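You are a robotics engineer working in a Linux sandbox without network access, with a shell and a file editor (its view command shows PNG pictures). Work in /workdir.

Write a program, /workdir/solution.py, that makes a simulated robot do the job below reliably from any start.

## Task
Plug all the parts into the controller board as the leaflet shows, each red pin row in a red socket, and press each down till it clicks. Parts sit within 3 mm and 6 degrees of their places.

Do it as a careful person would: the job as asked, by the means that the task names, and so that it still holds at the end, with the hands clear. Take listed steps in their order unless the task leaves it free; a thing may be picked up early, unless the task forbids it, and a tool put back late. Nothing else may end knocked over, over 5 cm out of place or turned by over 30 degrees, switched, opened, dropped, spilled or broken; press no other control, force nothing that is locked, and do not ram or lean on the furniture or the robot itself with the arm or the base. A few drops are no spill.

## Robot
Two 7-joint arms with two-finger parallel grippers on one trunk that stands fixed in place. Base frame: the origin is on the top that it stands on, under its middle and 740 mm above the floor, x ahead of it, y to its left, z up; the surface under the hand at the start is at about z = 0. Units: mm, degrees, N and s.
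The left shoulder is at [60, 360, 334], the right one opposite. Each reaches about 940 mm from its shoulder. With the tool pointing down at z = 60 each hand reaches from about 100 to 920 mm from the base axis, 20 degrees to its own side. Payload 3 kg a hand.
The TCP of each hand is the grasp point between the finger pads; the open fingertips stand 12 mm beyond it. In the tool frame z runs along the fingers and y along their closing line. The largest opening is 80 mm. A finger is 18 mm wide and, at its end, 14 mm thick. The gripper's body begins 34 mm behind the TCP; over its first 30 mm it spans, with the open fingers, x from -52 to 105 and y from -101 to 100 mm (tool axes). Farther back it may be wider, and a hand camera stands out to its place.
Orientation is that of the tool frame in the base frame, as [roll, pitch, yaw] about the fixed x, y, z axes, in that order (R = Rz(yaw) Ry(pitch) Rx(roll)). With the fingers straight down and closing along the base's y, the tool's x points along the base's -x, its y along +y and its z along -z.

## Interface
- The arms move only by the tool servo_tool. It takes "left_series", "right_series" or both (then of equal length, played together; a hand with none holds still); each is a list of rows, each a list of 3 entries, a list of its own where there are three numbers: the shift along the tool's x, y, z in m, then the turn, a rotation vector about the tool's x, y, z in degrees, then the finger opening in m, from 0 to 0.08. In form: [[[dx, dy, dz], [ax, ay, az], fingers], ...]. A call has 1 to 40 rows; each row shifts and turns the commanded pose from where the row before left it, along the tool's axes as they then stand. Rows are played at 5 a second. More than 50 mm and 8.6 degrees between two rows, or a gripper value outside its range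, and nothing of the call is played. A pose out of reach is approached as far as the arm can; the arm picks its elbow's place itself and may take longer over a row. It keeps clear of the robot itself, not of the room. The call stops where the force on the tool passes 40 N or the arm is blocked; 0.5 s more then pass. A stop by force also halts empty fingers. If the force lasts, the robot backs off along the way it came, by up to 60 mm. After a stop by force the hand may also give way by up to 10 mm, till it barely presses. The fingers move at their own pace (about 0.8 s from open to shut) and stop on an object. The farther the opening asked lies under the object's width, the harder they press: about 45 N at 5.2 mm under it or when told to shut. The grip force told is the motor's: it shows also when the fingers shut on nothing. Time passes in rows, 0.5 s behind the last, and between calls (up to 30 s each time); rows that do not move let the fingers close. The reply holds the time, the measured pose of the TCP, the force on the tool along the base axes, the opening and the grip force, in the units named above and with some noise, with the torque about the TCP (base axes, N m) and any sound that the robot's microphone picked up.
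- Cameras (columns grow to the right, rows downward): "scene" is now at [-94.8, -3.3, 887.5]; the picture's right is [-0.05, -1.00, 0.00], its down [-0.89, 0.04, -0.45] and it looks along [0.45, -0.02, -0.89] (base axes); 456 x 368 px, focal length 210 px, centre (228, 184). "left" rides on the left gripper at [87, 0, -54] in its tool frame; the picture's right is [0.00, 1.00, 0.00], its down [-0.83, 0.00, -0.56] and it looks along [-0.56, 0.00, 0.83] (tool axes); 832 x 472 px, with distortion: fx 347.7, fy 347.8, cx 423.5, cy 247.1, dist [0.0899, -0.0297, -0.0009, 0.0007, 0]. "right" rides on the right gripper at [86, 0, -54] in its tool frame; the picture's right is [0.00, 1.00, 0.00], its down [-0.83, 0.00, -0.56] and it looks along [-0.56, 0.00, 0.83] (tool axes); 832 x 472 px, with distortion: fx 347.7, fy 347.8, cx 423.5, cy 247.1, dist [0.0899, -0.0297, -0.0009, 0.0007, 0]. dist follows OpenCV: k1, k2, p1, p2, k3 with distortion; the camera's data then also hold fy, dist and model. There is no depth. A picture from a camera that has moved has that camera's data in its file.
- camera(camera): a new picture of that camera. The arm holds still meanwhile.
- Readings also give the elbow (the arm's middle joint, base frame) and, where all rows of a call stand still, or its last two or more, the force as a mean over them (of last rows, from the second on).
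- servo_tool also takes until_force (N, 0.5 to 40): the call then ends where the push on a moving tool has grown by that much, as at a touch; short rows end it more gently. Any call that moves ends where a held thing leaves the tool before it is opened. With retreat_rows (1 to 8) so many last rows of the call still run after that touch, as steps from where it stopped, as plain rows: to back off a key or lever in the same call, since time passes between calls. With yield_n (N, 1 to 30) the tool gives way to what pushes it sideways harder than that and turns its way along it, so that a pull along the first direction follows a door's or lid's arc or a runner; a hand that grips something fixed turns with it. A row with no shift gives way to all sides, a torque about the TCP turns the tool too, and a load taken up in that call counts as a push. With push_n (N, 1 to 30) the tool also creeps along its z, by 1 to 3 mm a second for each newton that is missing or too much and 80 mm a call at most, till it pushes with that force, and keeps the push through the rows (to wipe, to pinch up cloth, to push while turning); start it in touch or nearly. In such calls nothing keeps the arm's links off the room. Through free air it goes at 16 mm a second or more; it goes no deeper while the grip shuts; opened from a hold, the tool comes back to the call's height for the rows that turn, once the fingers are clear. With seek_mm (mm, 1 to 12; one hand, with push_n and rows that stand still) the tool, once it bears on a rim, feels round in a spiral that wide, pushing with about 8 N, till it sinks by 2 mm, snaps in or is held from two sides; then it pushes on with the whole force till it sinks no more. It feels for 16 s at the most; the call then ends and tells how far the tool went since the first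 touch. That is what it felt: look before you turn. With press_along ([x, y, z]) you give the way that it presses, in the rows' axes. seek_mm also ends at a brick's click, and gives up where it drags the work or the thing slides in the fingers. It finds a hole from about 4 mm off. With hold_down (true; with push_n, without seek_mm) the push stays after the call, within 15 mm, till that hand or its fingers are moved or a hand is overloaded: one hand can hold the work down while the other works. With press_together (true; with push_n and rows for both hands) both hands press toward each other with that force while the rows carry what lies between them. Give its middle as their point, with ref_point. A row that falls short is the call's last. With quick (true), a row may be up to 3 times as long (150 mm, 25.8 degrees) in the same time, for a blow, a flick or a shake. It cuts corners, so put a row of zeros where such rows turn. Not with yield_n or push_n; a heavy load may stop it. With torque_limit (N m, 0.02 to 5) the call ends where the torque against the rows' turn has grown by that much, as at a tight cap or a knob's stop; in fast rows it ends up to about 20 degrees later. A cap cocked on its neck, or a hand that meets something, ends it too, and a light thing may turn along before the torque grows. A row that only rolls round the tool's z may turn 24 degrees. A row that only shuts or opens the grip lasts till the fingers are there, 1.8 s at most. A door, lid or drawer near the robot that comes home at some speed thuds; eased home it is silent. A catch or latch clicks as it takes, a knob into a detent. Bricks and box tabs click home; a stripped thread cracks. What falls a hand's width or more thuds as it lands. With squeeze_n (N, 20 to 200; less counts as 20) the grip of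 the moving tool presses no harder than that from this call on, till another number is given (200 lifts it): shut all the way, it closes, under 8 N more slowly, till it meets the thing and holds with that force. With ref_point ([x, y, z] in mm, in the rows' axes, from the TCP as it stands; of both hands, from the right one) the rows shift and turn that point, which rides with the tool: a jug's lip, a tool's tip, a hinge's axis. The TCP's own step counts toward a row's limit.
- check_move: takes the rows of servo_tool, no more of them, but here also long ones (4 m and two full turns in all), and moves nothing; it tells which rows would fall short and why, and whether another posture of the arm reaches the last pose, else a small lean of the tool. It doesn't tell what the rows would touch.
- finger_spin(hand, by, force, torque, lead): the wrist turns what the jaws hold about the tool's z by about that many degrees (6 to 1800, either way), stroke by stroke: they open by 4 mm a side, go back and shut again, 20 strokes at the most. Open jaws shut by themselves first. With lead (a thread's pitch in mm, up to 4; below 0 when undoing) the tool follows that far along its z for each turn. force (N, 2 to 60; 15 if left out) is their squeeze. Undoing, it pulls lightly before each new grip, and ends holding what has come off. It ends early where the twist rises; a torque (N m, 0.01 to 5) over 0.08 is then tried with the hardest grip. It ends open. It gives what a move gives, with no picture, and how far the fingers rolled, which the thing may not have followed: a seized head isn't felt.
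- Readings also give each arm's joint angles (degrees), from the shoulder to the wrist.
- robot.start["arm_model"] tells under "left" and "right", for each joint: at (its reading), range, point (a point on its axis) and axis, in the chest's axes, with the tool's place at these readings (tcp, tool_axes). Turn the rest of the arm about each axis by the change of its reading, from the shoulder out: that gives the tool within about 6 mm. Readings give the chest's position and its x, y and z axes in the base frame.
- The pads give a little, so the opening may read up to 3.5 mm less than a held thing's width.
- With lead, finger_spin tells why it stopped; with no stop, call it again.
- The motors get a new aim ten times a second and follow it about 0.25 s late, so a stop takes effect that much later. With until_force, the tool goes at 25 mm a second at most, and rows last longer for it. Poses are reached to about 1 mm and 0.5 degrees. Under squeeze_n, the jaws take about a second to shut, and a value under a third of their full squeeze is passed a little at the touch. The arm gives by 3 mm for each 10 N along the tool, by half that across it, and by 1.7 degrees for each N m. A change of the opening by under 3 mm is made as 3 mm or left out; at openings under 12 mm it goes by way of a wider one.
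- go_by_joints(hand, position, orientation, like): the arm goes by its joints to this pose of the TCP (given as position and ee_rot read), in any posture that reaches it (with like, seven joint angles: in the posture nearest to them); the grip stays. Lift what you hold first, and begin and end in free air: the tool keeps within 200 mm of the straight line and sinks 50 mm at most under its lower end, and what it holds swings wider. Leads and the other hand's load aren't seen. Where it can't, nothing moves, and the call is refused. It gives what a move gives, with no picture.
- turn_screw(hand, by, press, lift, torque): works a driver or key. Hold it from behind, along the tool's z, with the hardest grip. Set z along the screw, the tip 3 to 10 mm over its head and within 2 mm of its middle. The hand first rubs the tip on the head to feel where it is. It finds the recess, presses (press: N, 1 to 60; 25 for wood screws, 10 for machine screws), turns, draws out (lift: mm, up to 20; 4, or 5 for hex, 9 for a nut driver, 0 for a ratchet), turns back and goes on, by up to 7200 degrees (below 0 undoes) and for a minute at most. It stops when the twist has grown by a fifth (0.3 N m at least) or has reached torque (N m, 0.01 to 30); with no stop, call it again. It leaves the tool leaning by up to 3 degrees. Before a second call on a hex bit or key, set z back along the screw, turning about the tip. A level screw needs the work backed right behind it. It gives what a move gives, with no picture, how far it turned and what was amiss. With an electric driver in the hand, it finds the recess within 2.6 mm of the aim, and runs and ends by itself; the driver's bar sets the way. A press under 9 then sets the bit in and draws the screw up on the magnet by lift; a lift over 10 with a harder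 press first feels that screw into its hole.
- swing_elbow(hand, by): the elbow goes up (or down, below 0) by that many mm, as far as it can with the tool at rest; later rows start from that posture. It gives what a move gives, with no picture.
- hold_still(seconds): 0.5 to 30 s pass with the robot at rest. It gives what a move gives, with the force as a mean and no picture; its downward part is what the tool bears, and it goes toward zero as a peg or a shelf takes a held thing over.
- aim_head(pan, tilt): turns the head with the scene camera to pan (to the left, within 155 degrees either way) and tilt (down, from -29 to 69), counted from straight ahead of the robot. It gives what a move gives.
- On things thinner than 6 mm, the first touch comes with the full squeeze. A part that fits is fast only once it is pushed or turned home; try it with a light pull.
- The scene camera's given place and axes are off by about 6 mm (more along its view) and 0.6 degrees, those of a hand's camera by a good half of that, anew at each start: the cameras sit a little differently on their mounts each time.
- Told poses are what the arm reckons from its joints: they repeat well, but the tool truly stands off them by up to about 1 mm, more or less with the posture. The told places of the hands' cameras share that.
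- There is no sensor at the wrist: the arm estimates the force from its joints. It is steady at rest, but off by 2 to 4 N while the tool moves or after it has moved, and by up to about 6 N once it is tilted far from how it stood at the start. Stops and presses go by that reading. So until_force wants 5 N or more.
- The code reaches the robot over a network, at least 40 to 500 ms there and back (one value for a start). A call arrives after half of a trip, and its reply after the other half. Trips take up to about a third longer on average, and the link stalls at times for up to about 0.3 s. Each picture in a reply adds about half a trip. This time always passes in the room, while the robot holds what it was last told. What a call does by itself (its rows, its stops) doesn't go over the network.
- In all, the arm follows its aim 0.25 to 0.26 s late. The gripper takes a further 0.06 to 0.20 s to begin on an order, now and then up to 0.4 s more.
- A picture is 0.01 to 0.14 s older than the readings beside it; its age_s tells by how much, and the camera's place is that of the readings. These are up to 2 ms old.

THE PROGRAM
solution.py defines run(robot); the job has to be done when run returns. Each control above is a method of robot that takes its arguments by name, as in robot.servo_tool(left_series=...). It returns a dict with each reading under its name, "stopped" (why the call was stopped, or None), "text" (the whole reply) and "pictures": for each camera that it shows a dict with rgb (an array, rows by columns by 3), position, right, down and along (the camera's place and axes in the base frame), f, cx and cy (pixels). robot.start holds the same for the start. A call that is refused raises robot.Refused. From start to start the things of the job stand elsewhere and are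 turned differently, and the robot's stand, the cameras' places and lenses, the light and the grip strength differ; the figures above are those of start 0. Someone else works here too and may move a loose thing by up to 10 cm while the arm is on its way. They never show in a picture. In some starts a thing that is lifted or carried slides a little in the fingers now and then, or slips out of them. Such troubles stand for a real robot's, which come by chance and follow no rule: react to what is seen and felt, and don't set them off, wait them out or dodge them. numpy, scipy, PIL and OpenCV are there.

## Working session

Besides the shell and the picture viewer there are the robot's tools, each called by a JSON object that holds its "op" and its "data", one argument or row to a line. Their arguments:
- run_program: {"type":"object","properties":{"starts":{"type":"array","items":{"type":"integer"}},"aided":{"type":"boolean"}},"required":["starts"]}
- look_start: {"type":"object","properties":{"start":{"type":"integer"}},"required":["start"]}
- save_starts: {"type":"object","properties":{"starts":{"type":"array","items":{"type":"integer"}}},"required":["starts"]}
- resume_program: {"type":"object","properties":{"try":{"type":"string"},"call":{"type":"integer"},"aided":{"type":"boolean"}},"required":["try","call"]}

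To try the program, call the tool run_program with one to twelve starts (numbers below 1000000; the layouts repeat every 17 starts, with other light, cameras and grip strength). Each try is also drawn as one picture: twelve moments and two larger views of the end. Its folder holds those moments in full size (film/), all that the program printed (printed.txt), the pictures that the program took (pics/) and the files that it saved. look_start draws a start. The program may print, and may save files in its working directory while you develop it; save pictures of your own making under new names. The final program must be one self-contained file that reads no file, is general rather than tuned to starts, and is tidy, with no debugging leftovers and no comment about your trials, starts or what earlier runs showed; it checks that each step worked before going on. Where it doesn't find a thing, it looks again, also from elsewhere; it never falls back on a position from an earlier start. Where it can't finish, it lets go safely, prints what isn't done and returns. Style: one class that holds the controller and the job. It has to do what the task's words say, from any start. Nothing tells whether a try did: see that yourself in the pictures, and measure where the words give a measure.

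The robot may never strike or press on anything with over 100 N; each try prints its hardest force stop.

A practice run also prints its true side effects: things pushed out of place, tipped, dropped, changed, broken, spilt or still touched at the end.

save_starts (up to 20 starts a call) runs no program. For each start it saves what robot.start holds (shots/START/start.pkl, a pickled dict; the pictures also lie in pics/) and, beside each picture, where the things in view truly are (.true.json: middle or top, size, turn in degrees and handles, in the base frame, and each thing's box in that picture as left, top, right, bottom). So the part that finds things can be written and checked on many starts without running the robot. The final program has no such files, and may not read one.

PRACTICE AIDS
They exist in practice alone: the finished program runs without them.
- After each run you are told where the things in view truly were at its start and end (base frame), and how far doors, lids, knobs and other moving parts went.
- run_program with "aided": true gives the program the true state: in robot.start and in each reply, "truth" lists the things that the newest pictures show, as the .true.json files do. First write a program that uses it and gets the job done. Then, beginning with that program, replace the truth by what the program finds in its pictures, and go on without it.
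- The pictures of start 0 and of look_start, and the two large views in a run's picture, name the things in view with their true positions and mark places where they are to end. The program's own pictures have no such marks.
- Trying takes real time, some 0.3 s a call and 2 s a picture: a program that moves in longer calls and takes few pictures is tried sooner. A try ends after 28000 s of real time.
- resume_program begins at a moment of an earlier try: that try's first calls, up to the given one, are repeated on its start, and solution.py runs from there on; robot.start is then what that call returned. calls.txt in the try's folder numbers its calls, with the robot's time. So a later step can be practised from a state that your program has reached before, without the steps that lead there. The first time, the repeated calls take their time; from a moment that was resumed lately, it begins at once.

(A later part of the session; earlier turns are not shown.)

```bash
cd /workdir && wc -l src/*.py
```

```text
    38 src/a_head.py
   260 src/b_geom.py
   201 src/c_colours.py
   417 src/d_vision.py
   159 src/e_grips.py
   223 src/f_motion.py
   197 src/g_look.py
   153 src/h_stock.py
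   236 src/i_handle.py
   204 src/j_job.py
     3 src/z_run.py
  2091 total
```

```bash
cd /workdir && cat src/a_head.py src/b_geom.py src/c_colours.py
```

```text
"""Plugs the parts of a controller kit into its board, in the order of the leaflet.

The hand cameras find the board and the parts by drawing box models of them into the pictures.
Each part is picked up as it lies, passed to the other hand if it has to be turned, lined up with
its socket by sight and pressed down until it clicks. Lengths are in mm and angles in degrees.
"""
import re
from contextlib import suppress
from functools import cache

import cv2
import numpy as np
from scipy.ndimage import gaussian_filter
from scipy.optimize import least_squares
from scipy.sparse.csgraph import dijkstra
from scipy.spatial import ConvexHull
from scipy.spatial.transform import Rotation


class Record:
    """A bundle of named values."""

    def __init__(self, **values):
        vars(self).update(values)


class Setback(Exception):
    """A step did not work out."""


def in_lots(function, rows, size):
    """A function of many rows, worked out lot by lot to spare memory."""
    return np.concatenate([function(lot) for lot in np.array_split(rows, len(rows) // size + 1)])


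def need(condition, trouble):
    if not condition:
        raise Setback(trouble)
# ---------------------------------------------------------------------------------------------
# Geometry. Poses are 4 x 4 matrices in mm. A box is a 5 x 3 array: its axes, middle, half sizes.
# ---------------------------------------------------------------------------------------------
UP = np.array([0, 0, 1.0])


def unit(v):
    return v / np.maximum(np.linalg.norm(v, axis=-1, keepdims=True), 1e-9)


def turn(axis, degrees):
    """Rotation matrices about 'x', 'y', 'z' or a vector, for any array of angles."""
    axis = np.eye(3)["xyz".index(axis)] if isinstance(axis, str) else unit(np.asarray(axis, float))
    a = np.radians(degrees)[..., None, None]
    k = np.cross(np.eye(3), axis)
    return np.eye(3) + np.sin(a) * k + (1 - np.cos(a)) * (k @ k)


def pose(rot=np.eye(3), at=(0, 0, 0)):
    rot, at = np.asarray(rot, float), np.asarray(at, float)
    out = np.zeros(np.broadcast_shapes(rot.shape[:-2], at.shape[:-1]) + (4, 4))
    out[..., :3, :3], out[..., :3, 3], out[..., 3, 3] = rot, at, 1
    return out


def shift(x=0.0, y=0.0, z=0.0):
    return pose(at=np.stack(np.broadcast_arrays(x, y, z), -1))


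def inverse(T):
    return np.linalg.inv(T)


def carry(T, points):
    return np.asarray(points, float) @ np.swapaxes(T[..., :3, :3], -1, -2) + (
        T[:3, 3] if T.ndim == 2 else T[..., None, :3, 3])


def twist(six):
    """The pose made of a shift and a rotation vector (radians)."""
    six = np.asarray(six, float)
    return pose(Rotation.from_rotvec(six[..., 3:]).as_matrix(), six[..., :3])


def untwist(T):
    return np.concatenate([T[..., :3, 3], Rotation.from_matrix(T[..., :3, :3]).as_rotvec()], -1)


def upright(T):
    """The upright pose nearest to T."""
    return pose(turn("z", np.degrees(np.arctan2(T[1, 0], T[0, 0]))), T[:3, 3])


def apart(A, B):
    """Distance (mm) and angle (degrees) between poses."""
    trace = (A[..., :3, :3] * B[..., :3, :3]).sum((-1, -2))
    return (np.linalg.norm(A[..., :3, 3] - B[..., :3, 3], axis=-1),
            np.degrees(np.arccos(np.clip((trace - 1) / 2, -1, 1))))


def angle(a, b):
    return np.degrees(np.arccos(np.clip((unit(a) * unit(b)).sum(-1), -1, 1)))


def angle_about(axis, a, b):
    return np.degrees(np.arctan2((np.cross(a, b) * axis).sum(-1), (a * b).sum(-1)))


def grid(*axes):
    return np.stack(np.meshgrid(*axes, indexing="ij"), -1).reshape(-1, len(axes)).astype(float)


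def sphere_points(n):
    z = 1 - (2 * np.arange(n) + 1) / n
    a = np.arange(n) * np.pi * (3 - 5 ** 0.5)
    return np.stack([np.sqrt(1 - z * z) * np.cos(a), np.sqrt(1 - z * z) * np.sin(a), z], -1)


def facing(directions):
    """Rotations whose z axes are the given directions."""
    z = unit(directions)
    x = unit(np.cross(np.where(np.abs(z[..., 1:2]) < 0.9, [0, 1.0, 0], [1.0, 0, 0]), z))
    return np.stack([x, np.cross(z, x), z], -1)


def box(middle, size, rot=np.eye(3)):
    return np.vstack([rot.T, middle, np.divide(size, 2)])


def placed(T, boxes):
    """Boxes (n, 5, 3) carried by poses (..., 4, 4)."""
    out = boxes[..., :4, :] @ np.swapaxes(T[..., None, :3, :3], -1, -2)
    out[..., 3, :] += T[..., None, :3, 3]
    return np.concatenate([out, np.broadcast_to(boxes[..., 4:, :], out.shape[:-2] + (1, 3))], -2)


def corners(boxes):
    signs = grid((-1, 1), (-1, 1), (-1, 1))
    return boxes[..., 3:4, :] + (signs * boxes[..., 4:, :]) @ boxes[..., :3, :]


def point_gaps(points, boxes):
    """Signed distance from points (..., p, 3) to boxes (..., n, 5, 3): (..., p, n)."""
    offset = points[..., None, :, :] - boxes[..., 3:4, :]
    d = np.abs(offset @ np.swapaxes(boxes[..., :3, :], -1, -2)) - boxes[..., 4:, :]
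    return np.swapaxes(np.linalg.norm(np.maximum(d, 0), axis=-1) + np.minimum(d.max(-1), 0), -1, -2)


def box_gaps(A, B, far=30.0):
    """For each box of A (..., m, 5, 3) its gap to the nearest of B (..., n, 5, 3), up to `far`."""
    near = point_gaps(A[..., 3, :], B) - np.linalg.norm(A[..., 4, :], axis=-1)[..., None] < far
    out = np.full(near.shape, far)
    a = np.broadcast_to(A[..., :, None, :, :], near.shape + (5, 3))[near]
    b = np.broadcast_to(B[..., None, :, :, :], near.shape + (5, 3))[near]
    R = a[:, :3] @ np.swapaxes(b[:, :3], 1, 2)
    t, ha, hb, S = np.einsum("nij,nj->ni", a[:, :3], b[:, 3] - a[:, 3]), a[:, 4], b[:, 4], np.abs(R)
    gap = np.maximum((np.abs(t) - ha - np.einsum("nij,nj->ni", S, hb)).max(1),
                     (np.abs(np.einsum("nij,ni->nj", R, t)) - hb - np.einsum("nij,ni->nj", S, ha)).max(1))
    close = gap < far
    R, t, ha, hb, S = R[close], t[close, :, None], ha[close, :, None], hb[close, None], S[close]
    i, j = [1, 2, 0], [2, 0, 1]
    edge = (np.abs(t[:, j] * R[:, i] - t[:, i] * R[:, j]) - ha[:, i] * S[:, j] - ha[:, j] * S[:, i]
            - hb[:, :, i] * S[:, :, j] - hb[:, :, j] * S[:, :, i])
    edge = np.where(S < 0.999, edge / np.sqrt(np.maximum(1 - R * R, 1e-6)), -np.inf)
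    gap[close] = np.maximum(gap[close], edge.max((1, 2), initial=-np.inf))
    out[near] = np.minimum(gap, far)
    return out.min(-1, initial=far)


def first_hit(origins, rays, boxes):
    """How far along each ray (..., 3) the first box lies, in lengths of the ray, and which it is."""
    o = np.einsum("nij,...nj->...ni", boxes[:, :3], origins[..., None, :] - boxes[:, 3])
    d = np.einsum("nij,...j->...ni", boxes[:, :3], rays) + 1e-9
    t1, t2 = (-boxes[:, 4] - o) / d, (boxes[:, 4] - o) / d
    enter, leave = np.minimum(t1, t2).max(-1), np.maximum(t1, t2).min(-1)
    t = np.where((enter < leave) & (leave > 0), enter, np.inf)
    return t.min(-1), t.argmin(-1)


# ---------------------------------------------------------------------------------------------
# The arms and hands
# ---------------------------------------------------------------------------------------------
DOWN = np.diag([-1.0, 1.0, -1.0])
LOOKING_DOWN = np.array([[0, 1.0, 0], [1, 0, 0], [0, 0, -1]])
TIP = 12.0
PALM = np.array([box((0, 0, -52), (42, 208, 36)), box((0, 0, -90), (52, 208, 42)),
                 box((-40, 0, -60), (24, 32, 36)), box((90, 0, -63), (28, 26, 26), turn("y", -34)),
                 box((52, 0, -81), (62, 10, 12), turn("y", -22)), box((0, 55, -133), (50, 76, 40))])
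FINGER = np.array([box((0, 7, 3.3), (18, 14, 17.4)), box((0, 16, -13), (20, 8, 22), turn("x", 28)),
                   box((0, 19, -28), (22, 15, 13))])
PAD_COVERS = np.array([box((0, 17.5, -14), (21, 14, 20), turn("x", 28)), box((0, 0, 2), (17, 5, 13))])


def hand_boxes(opening):
    """The two pads, the four finger shanks and the hand's body, in the tool frame."""
    side = shift(y=np.asarray(opening, float) / 2)
    one, other = placed(side, FINGER), placed(pose(turn("z", 180)) @ side, FINGER)
    palm = np.broadcast_to(PALM, one.shape[:-3] + PALM.shape)
    return np.concatenate([one[..., :1, :, :], other[..., :1, :, :], one[..., 1:, :, :],
                           other[..., 1:, :, :], palm], -3)


def read_arm(start, hand):
    """Link lengths and joint senses of an arm whose joints turn about z, y, z, y, z, y, z."""
    model = start["arm_model"][hand]
    p, axis, tool_z = np.array(model["point"]), np.array(model["axis"]), np.array(model["tool_axes"][2])
    along = np.array([axis[0, 2], 1, axis[2] @ (p[2] - p[1]), 1, axis[4] @ (p[4] - p[3]), 1, axis[6] @ tool_z])
    reach = np.array(model["tcp"]) - p[4]
    return Record(shoulder=p[0] + start["chest position"], sense=np.sign(along), range=np.array(model["range"]),
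                  upper=np.linalg.norm(p[2] - p[1]), offset=np.linalg.norm(p[3] - p[2]),
                  fore=abs(axis[4] @ (p[4] - p[3])), wrist=np.linalg.norm(np.cross(reach, tool_z)),
                  tool=reach @ tool_z)


def stand_boxes(arms, radius, toe):
    """The head's mast, and the arms' columns of that radius on feet that reach `toe` ahead of them."""
    boxes = [box((12, 0, 60), (120, 120, 120)), box((-10, 0, 450), (60, 60, 900), turn("y", -6))]
    for x, y, z in [arm.shoulder for arm in arms.values()]:
        boxes.append(box((x + (toe - 157) / 2, y, 25), (toe + 157, 190, 50)))
        boxes += [box((x, y, z / 2), (2 * radius, 0.35 * radius, z), turn("z", a)) for a in range(0, 180, 20)]
    return np.array(boxes)


def arm_shape(arm, q):
    """For joint angles (n, 7): the tool's poses and the middles of the balls of ARM_RADII."""
    R, frames = np.eye(3), []
    for axis, a in zip("zyzyzyz", (q * arm.sense).T):
        R = R @ turn(axis, a)
        frames.append(R)
    elbow = arm.shoulder + frames[2] @ [arm.offset, 0, arm.upper]
    wrist = elbow + frames[3] @ [-arm.offset, 0, arm.fore]
    neck = wrist + frames[5] @ [-arm.wrist, 0, 0]
    balls = ([arm.shoulder + frames[0] @ [0, y, 0] for y in (-65, 65)]
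             + [arm.shoulder + frames[2] @ [0, 0, z] for z in (130, 220)]
             + [elbow + frames[3] @ [0, y, 0] for y in (-50, 50)]
             + [wrist + frames[4] @ p for p in ([0, 0, -270], [0, 0, -190], [0, 55, -100], [0, -55, -100],
                                                [0, 75, 0], [0, -75, 0], [0, 0, 0])]
             + [neck + R @ [0, 0, z] for z in (-20, 30, 70)])
    return pose(R, neck + R[..., 2] * arm.tool), np.stack(balls, -2)


ARM_RADII = np.array([65, 65, 65, 65, 62, 62, 62, 60, 45, 45, 55, 55, 60, 52, 50, 50.0])


def solve_arm(arm, tools, steps=72):
    """All postures that reach the tool poses (n, 4, 4): joint angles and the index of the pose."""
    swing = np.arange(steps)[:, None] * 2 * np.pi / steps
    x, y, z7, at = (np.repeat(tools[:, None, :3, k], steps, 1) for k in range(4))
    out = np.cos(swing) * x + np.sin(swing) * y
    reach = at - arm.tool * z7 - arm.wrist * out - arm.shoulder
    bend = np.radians(np.arange(arm.range[3, 1], 30, -1.0))
    ahead = arm.fore + arm.upper * np.cos(bend) + arm.offset * np.sin(bend)
    aside = arm.offset * (np.cos(bend) - 1) - arm.upper * np.sin(bend)
    spans, span = np.hypot(ahead, aside), np.linalg.norm(reach, axis=-1)
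    bend, ahead, aside = (np.interp(span, spans, v)[..., None] for v in (bend, ahead, aside))
    m, n = (reach * out).sum(-1, keepdims=True), (reach * z7).sum(-1, keepdims=True)
    ok = (ahead < np.hypot(m, n))[..., 0] & (span > spans[0]) & (span < spans[-1])
    index = np.nonzero(ok)[0]
    y, z7, out, reach, bend, ahead, aside, m, n = (v[ok] for v in (y, z7, out, reach, bend, ahead, aside, m, n))
    left, found = np.array([0, 1.0, 0]), []
    for side in (1, -1):
        lean = np.arctan2(n, m) + side * np.arccos(ahead / np.hypot(m, n))
        z5 = np.cos(lean) * out + np.sin(lean) * z7
        x5 = (reach - ahead * z5) / aside
        z3 = np.cos(bend) * z5 - np.sin(bend) * x5
        for flip in (1, -1):
            axes = [left, UP, flip * unit(np.cross(UP, z3)), z3, np.cross(z5, x5), z5, np.cross(out, z7), z7, y]
            found.append(np.stack([angle_about(axes[k + 1], axes[k], axes[k + 2]) for k in range(7)], -1))
    middle = arm.range.mean(1)
    q = (np.vstack(found) * arm.sense - middle + 180) % 360 - 180 + middle
    ok = ((q > arm.range[:, 0] + 3) & (q < arm.range[:, 1] - 3)).all(1)
    return q[ok], np.tile(index, 4)[ok]


def follow(arm, q, tool):
    """The posture in which the arm ends when its tool is led in a straight line to a pose."""
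    start = arm_shape(arm, q[None])[0][0]
    way = untwist(inverse(start) @ tool)
    steps = int(max(np.linalg.norm(way[:3]) / 15, np.linalg.norm(way[3:]) / 0.08)) + 1
    scale, path = np.array([1, 1, 1, 300, 300, 300]), []
    for share in np.minimum(np.arange(1, steps + 3) / steps, 1):
        T = arm_shape(arm, q + np.vstack([np.zeros(7), 0.1 * np.eye(7)]))[0]
        errors = untwist(inverse(T[0]) @ np.concatenate([T[1:], (start @ twist(way * share))[None]])) * scale
        J = errors[:7].T / 0.1
        q = q + J.T @ np.linalg.solve(J @ J.T + 0.01 * np.eye(6), errors[7])
        q = np.clip(q, arm.range[:, 0] + 1, arm.range[:, 1] - 1)
        path.append(q)
    miss = apart(arm_shape(arm, q[None])[0][0], tool)
    return np.array(path) if miss[0] < 1 and miss[1] < 0.5 else None


def awkwardness(arm, q):
    """What a posture costs, in seconds of travel that are worth spending to avoid it."""
    room = np.minimum(q - arm.range[:, 0], arm.range[:, 1] - q)
    margin = np.array([25, 25, 25, 14, 25, 22, 20])
    return (6 * (np.maximum(0, 1 - room / margin) ** 2).sum(-1) + (q[..., 2] / 55) ** 2
            + (q[..., 0] / 85) ** 4 + (q[..., 4] / 130) ** 2 + (np.maximum(0, 55 - q[..., 3]) / 15) ** 2
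            + np.maximum(0, 8 - q[..., 5]) / 5)


# ---------------------------------------------------------------------------------------------
# Colours, and the things of the job as sets of coloured boxes
# ---------------------------------------------------------------------------------------------
# Red, green and blue in even light; gloss; spread of the shading and of the tint; share of side faces
COLOURS = dict(
    table=(190, 169, 134, 0.06, 0.08, 0.007, 0.05), mat=(92, 129, 168, 0.06, 0.08, 0.007, 0.07),
    foam=(207, 162, 171, 0.07, 0.08, 0.007, 0.07), pcb=(27, 104, 61, 0.26, 0.12, 0.024, 0.12),
    ply=(178, 165, 125, 0.17, 0.1, 0.01, 0.15), green=(75, 170, 100, 0.26, 0.12, 0.02, 0.33),
    red=(194, 47, 37, 0.27, 0.1, 0.065, 0.45), blue=(55, 123, 227, 0.28, 0.1, 0.016, 0.25),
    navy=(54, 92, 171, 0.29, 0.12, 0.015, 0.37), purple=(113, 74, 154, 0.26, 0.1, 0.03, 0.4),
    yellow=(221, 186, 46, 0.28, 0.11, 0.014, 0.2), gold=(162, 126, 56, 0.3, 0.14, 0.05, 0.25),
    black=(54, 55, 55, 0.2, 0.17, 0.048, 0.25), slate=(121, 124, 129, 0.28, 0.14, 0.012, 0.4),
    metal=(172, 178, 184, 0.41, 0.23, 0.018, 0.27), white=(238, 236, 233, 0.28, 0.11, 0.01, 0.45),
    mauve=(90, 76, 87, 0.06, 0.2, 0.045, 0))
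COLOUR = {name: k for k, name in enumerate([*COLOURS, "any", "foreign"])}
ANY = COLOUR["any"]
FLANKS = np.array([COLOUR[dict(mat="slate", foam="mauve").get(name, name)] for name in COLOUR])
PAINTS = np.array(list(COLOURS.values()), np.float32)[:, :3] / 255
TONE_BINS = (90, 72, 28)
TONE_STEP = np.array([0.03, 0.03, 0.15], np.float32)


def tone_bins(rgb):
    """Each pixel's cell in a table over two measures of tint and one of brightness."""
    grey = np.maximum(rgb.mean(-1, keepdims=True), 0)
    tint = rgb @ np.array([[0.7071, 0.4082], [-0.7071, 0.4082], [0, -0.8165]], np.float32) / (grey + 0.04)
    cells = (np.concatenate([tint + 1.2, np.log(grey + 0.02) + 3.6], -1) / TONE_STEP).astype(int)
    return np.ravel_multi_index(np.moveaxis(cells, -1, 0), TONE_BINS, mode="clip")


@cache
def likeness_table():
    """How likely each colour is to show each tone. Unlike the ground, things on it may be in shade or tinted."""
    random, count, rows = np.random.default_rng(0), 200000, []
    for paint, (*_, gloss, shading, stray, sides) in zip(PAINTS, COLOURS.values()):
        draws, ground, raised = random.random((5, count, 1)), PAINTS[random.integers(0, 4, count)], len(rows) > 2
        side, shade = draws[0] < sides, draws[1] < 0.15 * raised
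        tint = (ground / ground.mean(1, keepdims=True)) ** (side * draws[2] * raised)
        light = np.exp(shading * random.laplace(size=(count, 1)) - side * draws[3] - 1.5 * shade * draws[4]
                       + stray * random.laplace(size=(count, 3)))
        rgb = (paint ** 2.2 + gloss ** 2.2 * random.exponential(size=(count, 1)) ** 1.5) ** (1 / 2.2) * light * tint
        rgb += (rgb - rgb.mean(1, keepdims=True)) * random.normal(0, 0.1 * raised, (count, 1))
        counts = np.bincount(tone_bins(rgb), minlength=np.prod(TONE_BINS)).reshape(TONE_BINS)
        rows.append(gaussian_filter(counts / (count * TONE_STEP.prod()), 0.5 + 8 * stray, output=np.float32).ravel())
    return np.log(np.array(rows + [np.max(rows, 0) / 2, np.ones_like(rows[0])]) + np.float32(0.005))


# Heights over the table
MAT, FOAM, PCB, SEAT, SHAFT = 10.0, 19.0, 23.6, 32.0, 43.4


def row(count, pitch=2.54):
    return (np.arange(count) - (count - 1) / 2) * pitch


def shaped(boxes, colour=ANY, group=None):
    points = corners(boxes).reshape(-1, 3)
    palette, tint = np.unique(np.broadcast_to(colour, len(boxes)), return_inverse=True)
    return Record(boxes=boxes, colour=palette[tint], palette=palette, tint=tint, glimpses={},
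                  group=np.arange(len(boxes)) if group is None else group,
                  middle=(points.min(0) + points.max(0)) / 2, size=np.ptp(points, axis=0))


def shape_of(*pieces):
    """Each piece: colour, (length, width) or a diameter, the x's and y's of its copies, bottom, top."""
    boxes, colour, group = [], [], []
    for k, (name, size, xs, ys, bottom, top) in enumerate(pieces):
        turns = np.arange(0, 180, 22.5 if size > 10 else 45) if np.isscalar(size) else [0]
        if np.isscalar(size):
            size = size * np.array([np.cos(np.pi / 2 / len(turns)), np.sin(np.pi / 2 / len(turns))])
        for x, y, a in grid(np.atleast_1d(xs), np.atleast_1d(ys), turns):
            boxes.append(box((x, y, (bottom + top) / 2), (*size, top - bottom), turn("z", a)))
            colour.append(COLOUR[name])
            group.append(k)
    return shaped(np.array(boxes), np.array(colour), np.array(group))


def blocks(*pieces):
    return shape_of(*[("any", *piece) for piece in pieces]).boxes


def joined(*shapes):
    """One shape made of (pose, shape) pairs."""
    first = np.cumsum([0] + [shape.group.max() + 1 for _, shape in shapes])
    return shaped(np.vstack([placed(T, shape.boxes) for T, shape in shapes]),
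                  np.concatenate([shape.colour for _, shape in shapes]),
                  np.concatenate([shape.group + k for (_, shape), k in zip(shapes, first)]))


def swollen(boxes, mm):
    return boxes + np.array([0, 0, 0, 0, mm])[:, None]


def pin_rows(count, red, black, pieces):
    """The pieces of a red and a black row with their middles at the given places, as pieces(...) makes them."""
    out = []
    for colour, (x, y) in (("red", red), ("black", black)):
        if red[1] == black[1]:
            out += pieces(colour, lambda across, more: (across, count * 2.54 + more), x, y, x, y + row(count))
        else:
            out += pieces(colour, lambda across, more: (count * 2.54 + more, across), x, y, x + row(count), y)
    return out


def header(colour, size, x, y, xs, ys):
    stripe = [("red", size(2.9, 0), x, y, 3.6, 4.35)] * (colour == "red")
    return [(colour, size(2.54, 0), x, y, 0, 2.6), ("gold", (0.8, 0.8), xs, ys, -5.8, 4.7), *stripe]


def socket_strip(colour, size, x, y, xs, ys):
    return [(colour, size(5.4, 2.8), x, y, PCB, SEAT), ("black", (2, 2), xs, ys, SEAT - 1, SEAT + 0.02)]


def socket_block(colour, inner, size, slot, xs, ys):
    return [(colour, size, xs, ys, PCB, SEAT - 0.1), (inner, slot, xs, ys, SEAT - 1, SEAT - 0.08)]


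def finger_pads(opening):
    return shape_of(*[piece for side in (-1, 1) for piece in (
        ("black", (18.2, 8.35), -0.2, side * (opening / 2 + 4.9), -5.45, 9.0),
        ("metal", (18.1, 5.1), -0.2, side * (opening / 2 + 11.65), -5.45, 9.3))])


def part_kind(name, symmetry, body, pins, *pieces):
    """A kind of part, about the middle of the face that comes to lie on its socket; pins point down."""
    return Record(name=name, shape=shape_of(*pieces), hull=blocks(*body, *pins), solid=len(blocks(*body)),
                  pins=bool(pins), entry=-pins[-1][3] if pins else SHAFT - SEAT, rests=None, faces=None,
                  twins=pose(turn("z", np.arange(0, 360, 360 / symmetry))))


def fuse_kind(colour):
    return part_kind(colour + " fuse", 2, [((4.4, 18.4), 0, 0, 0, 10.2), ((5.5, 19), 0, 0, 10.2, 12.4)],
                     [((0.8, 14.4), 0, 0, -6.5, 0)], (colour, (3.7, 18.2), 0, 0, 0, 10.2),
                     (colour, (5.1, 18.8), 0, 0, 10.2, 12.4), ("metal", (0.7, 5), 0, row(2, 9.2), -6.5, 0))


def plug_kind(name, poles):
    return part_kind(name, 2, [((5 * poles, 13), 0, 0, 0, 13.3)], [((5 * poles - 2, 5.8), 0, 0, -7, 0)],
                     ("green", (5 * poles - 0.1, 12.7), 0, 0, 0, 12.7), ("green", (5 * poles - 2, 5.6), 0, 0, -7, 0),
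                     ("black", (3, 12.8), row(poles, 5), 0, 2.8, 6.8), ("metal", 3.6, row(poles, 5), 0, 12, 13.5))


DRIVER = part_kind(
    "stepper driver", 1, [((15.3, 20.4), 0, 0, 0, 4.3), ((9.2, 12), 0, 0, 4.3, 16.2)],
    [((0.8, 18.6), row(2, 12.7), 0, -6, 0)],
    ("purple", (15.1, 20.4), 0, 0, 2.6, 4.2), *pin_rows(8, (-6.35, 0), (6.35, 0), header),
    ("metal", (9.4, 12), 0, 0, 4.7, 7.4), ("metal", (1.4, 12), row(4, 2.67), 0, 7.4, 16.2))
CARD = part_kind(
    "card reader", 1, [((26, 24), 0, 0, 2.5, 4.2), ((25.4, 20.4), 0, 0, 0, 2.5), ((16, 16), 0, 0, 4.2, 6.5)],
    [((0.8, 18.6), row(2, 22.86), 0, -6, 0)],
    ("yellow", (26, 23.9), 0, 0, 2.6, 4.2), *pin_rows(8, (-11.43, 0), (11.43, 0), header),
    ("metal", (15.9, 16), 0, 0, 4.2, 6.5), ("black", (11, 7), 0, -8, 4.5, 6.2))
PROCESSOR = part_kind(
    "processor", 1, [((44, 18), 0, 0, 2.5, 4.2), ((38.2, 17.8), 0, 0, 0, 2.5), ((41, 11), 1.4, 0, 4.2, 7.5)],
    [((36.4, 0.8), 0, row(2, 15.24), -6, 0)],
    ("navy", (44.1, 17.9), 0, 0, 2.6, 4.2), *pin_rows(15, (0, 7.62), (0, -7.62), header),
    ("metal", (18, 11), -10, 0, 4.2, 7.3), ("black", (6.4, 6.4), 4.9, 0, 4.2, 5.1),
    ("metal", (9, 7.8), 17.3, 0, 4.2, 7.5))
DISPLAY = part_kind(
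    "display", 1, [((80, 36), 0, 0, 2.5, 4.2), ((65.2, 26), 0, 0, 4.2, 11.6)],
    [((2.6, 20.4), row(2, 74), 0, 0, 2.5), ((0.8, 18.6), row(2, 74), 0, -6, 0)],
    ("pcb", (79.9, 36), 0, 0, 2.6, 4.2), *pin_rows(8, (-37, 0), (37, 0), header),
    ("black", (66.3, 25.8), 0, 0, 4.2, 11.55), ("blue", (58.8, 16.2), 0, 0, 10.6, 11.6))
RELAY = part_kind(
    "relay", 2, [((26, 26), 0, 0, 0, 25)], [((0.8, 17.2), row(2, 16), 0, -7, 0)],
    ("slate", (25.6, 25.6), 0, 0, 0, 25.1), ("metal", (0.8, 5.2), row(2, 16), row(2, 11.8), -7.2, 0),
    ("metal", (17.2, 2.6), 0, 0, 24, 25.12))
RED_FUSE, BLUE_FUSE = fuse_kind("red"), fuse_kind("blue")
SHORT_PLUG, LONG_PLUG = plug_kind("short terminal plug", 3), plug_kind("long terminal plug", 6)
KNOB = part_kind("knob", 90, [((19.4, 19.4), 0, 0, 0, 16)], [],
                 ("white", 19.4, 0, 0, 0, 16.1), ("black", 6.5, 0, 0, -0.02, 1))
KINDS = (DISPLAY, RELAY, CARD, PROCESSOR, LONG_PLUG, SHORT_PLUG, DRIVER, KNOB, RED_FUSE, BLUE_FUSE)

# The places on the board, in the order of the leaflet's steps
STEPS = [*[(DRIVER, x, 44) for x in (-80, -45, -10, 25)], (CARD, -14, 5), (PROCESSOR, -68, 5), (DISPLAY, -50, -39),
         (RELAY, 76, 44), (BLUE_FUSE, 50, 5), (RED_FUSE, 22, 5), (SHORT_PLUG, 84, 5), (SHORT_PLUG, 84, -42),
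         (LONG_PLUG, 48, -42), (KNOB, 10, -42)]
BOARD = shape_of(
    ("ply", (220, 148), 0, 0, MAT, 16.2), ("pcb", (204, 132), 0, 0, PCB - 1.6, PCB),
    *[piece for x, y, half in [*[(x, y, 6.35) for _, x, y in STEPS[:4]], (-14, 5, 11.43), (-50, -39, 37)]
      for piece in pin_rows(8, (x - half, y), (x + half, y), socket_strip)],
    *pin_rows(15, (-68, 12.62), (-68, -2.62), socket_strip),
    *socket_block("black", "black", (6.9, 22.8), (3.5, 19.8), 76 + row(2, 16), 44),
    *socket_block("red", "black", (7.5, 20.8), (2.8, 16.5), 22, 5),
    *socket_block("blue", "black", (7.5, 20.8), (2.8, 16.5), 50, 5),
    *socket_block("green", "pcb", (19.4, 12.2), (14.8, 7.6), 84, (5, -42)),
    *socket_block("green", "pcb", (34.6, 12.2), (30, 7.6), 48, -42),
    ("metal", (11.7, 11.7), 10, -42, PCB, 31.6), ("metal", 5.9, 10, -42, 31.6, SHAFT))
SOCKETS = shaped(BOARD.boxes[2:], BOARD.colour[2:], BOARD.group[2:])
BOARD_HULL = np.vstack([blocks(((204, 132), 0, 0, MAT, PCB)), BOARD.boxes[BOARD.boxes[:, 4, 2] > 3]])
TRAY = shape_of(("mat", (610, 250), 0, 0, 0, MAT), ("foam", (137, 220), row(2, 445), 0, MAT, FOAM),
                ("metal", (132, 5), 0, row(2, 157), MAT, 16), ("metal", (5, 90), row(2, 229), 0, MAT, 16))
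TABLE = shape_of(("table", (4000, 4000), 0, 0, -400, 0))
LEAFLET = np.vstack([placed(pose(turn("x", -27)), blocks(((420, 4), 0, 2, 0, 297))),
                     blocks(((420, 190), 0, 100, 0, 6), ((420, 90), 0, 150, 0, 200))])
LEAFLET_FOOT = joined((pose(turn("x", -27)), shape_of(("foreign", (420, 1), 0, 0.5, 0, 40))),
                      (np.eye(4), shape_of(("table", (470, 22), 0, -11, -1, 0),
                                           ("table", (25, 18), row(2, 445), 9, -1, 0))))
NOTHING = shape_of(("any", (1, 1), 0, 0, -2001, -2000))
UNKNOWN_ROOM = blocks(((4000, 4000), 0, 0, -400, 290))
FENCES = blocks(((3000, 100), 0, 435, 0, 1200), ((100, 3000), -730, 0, 0, 1200))
```

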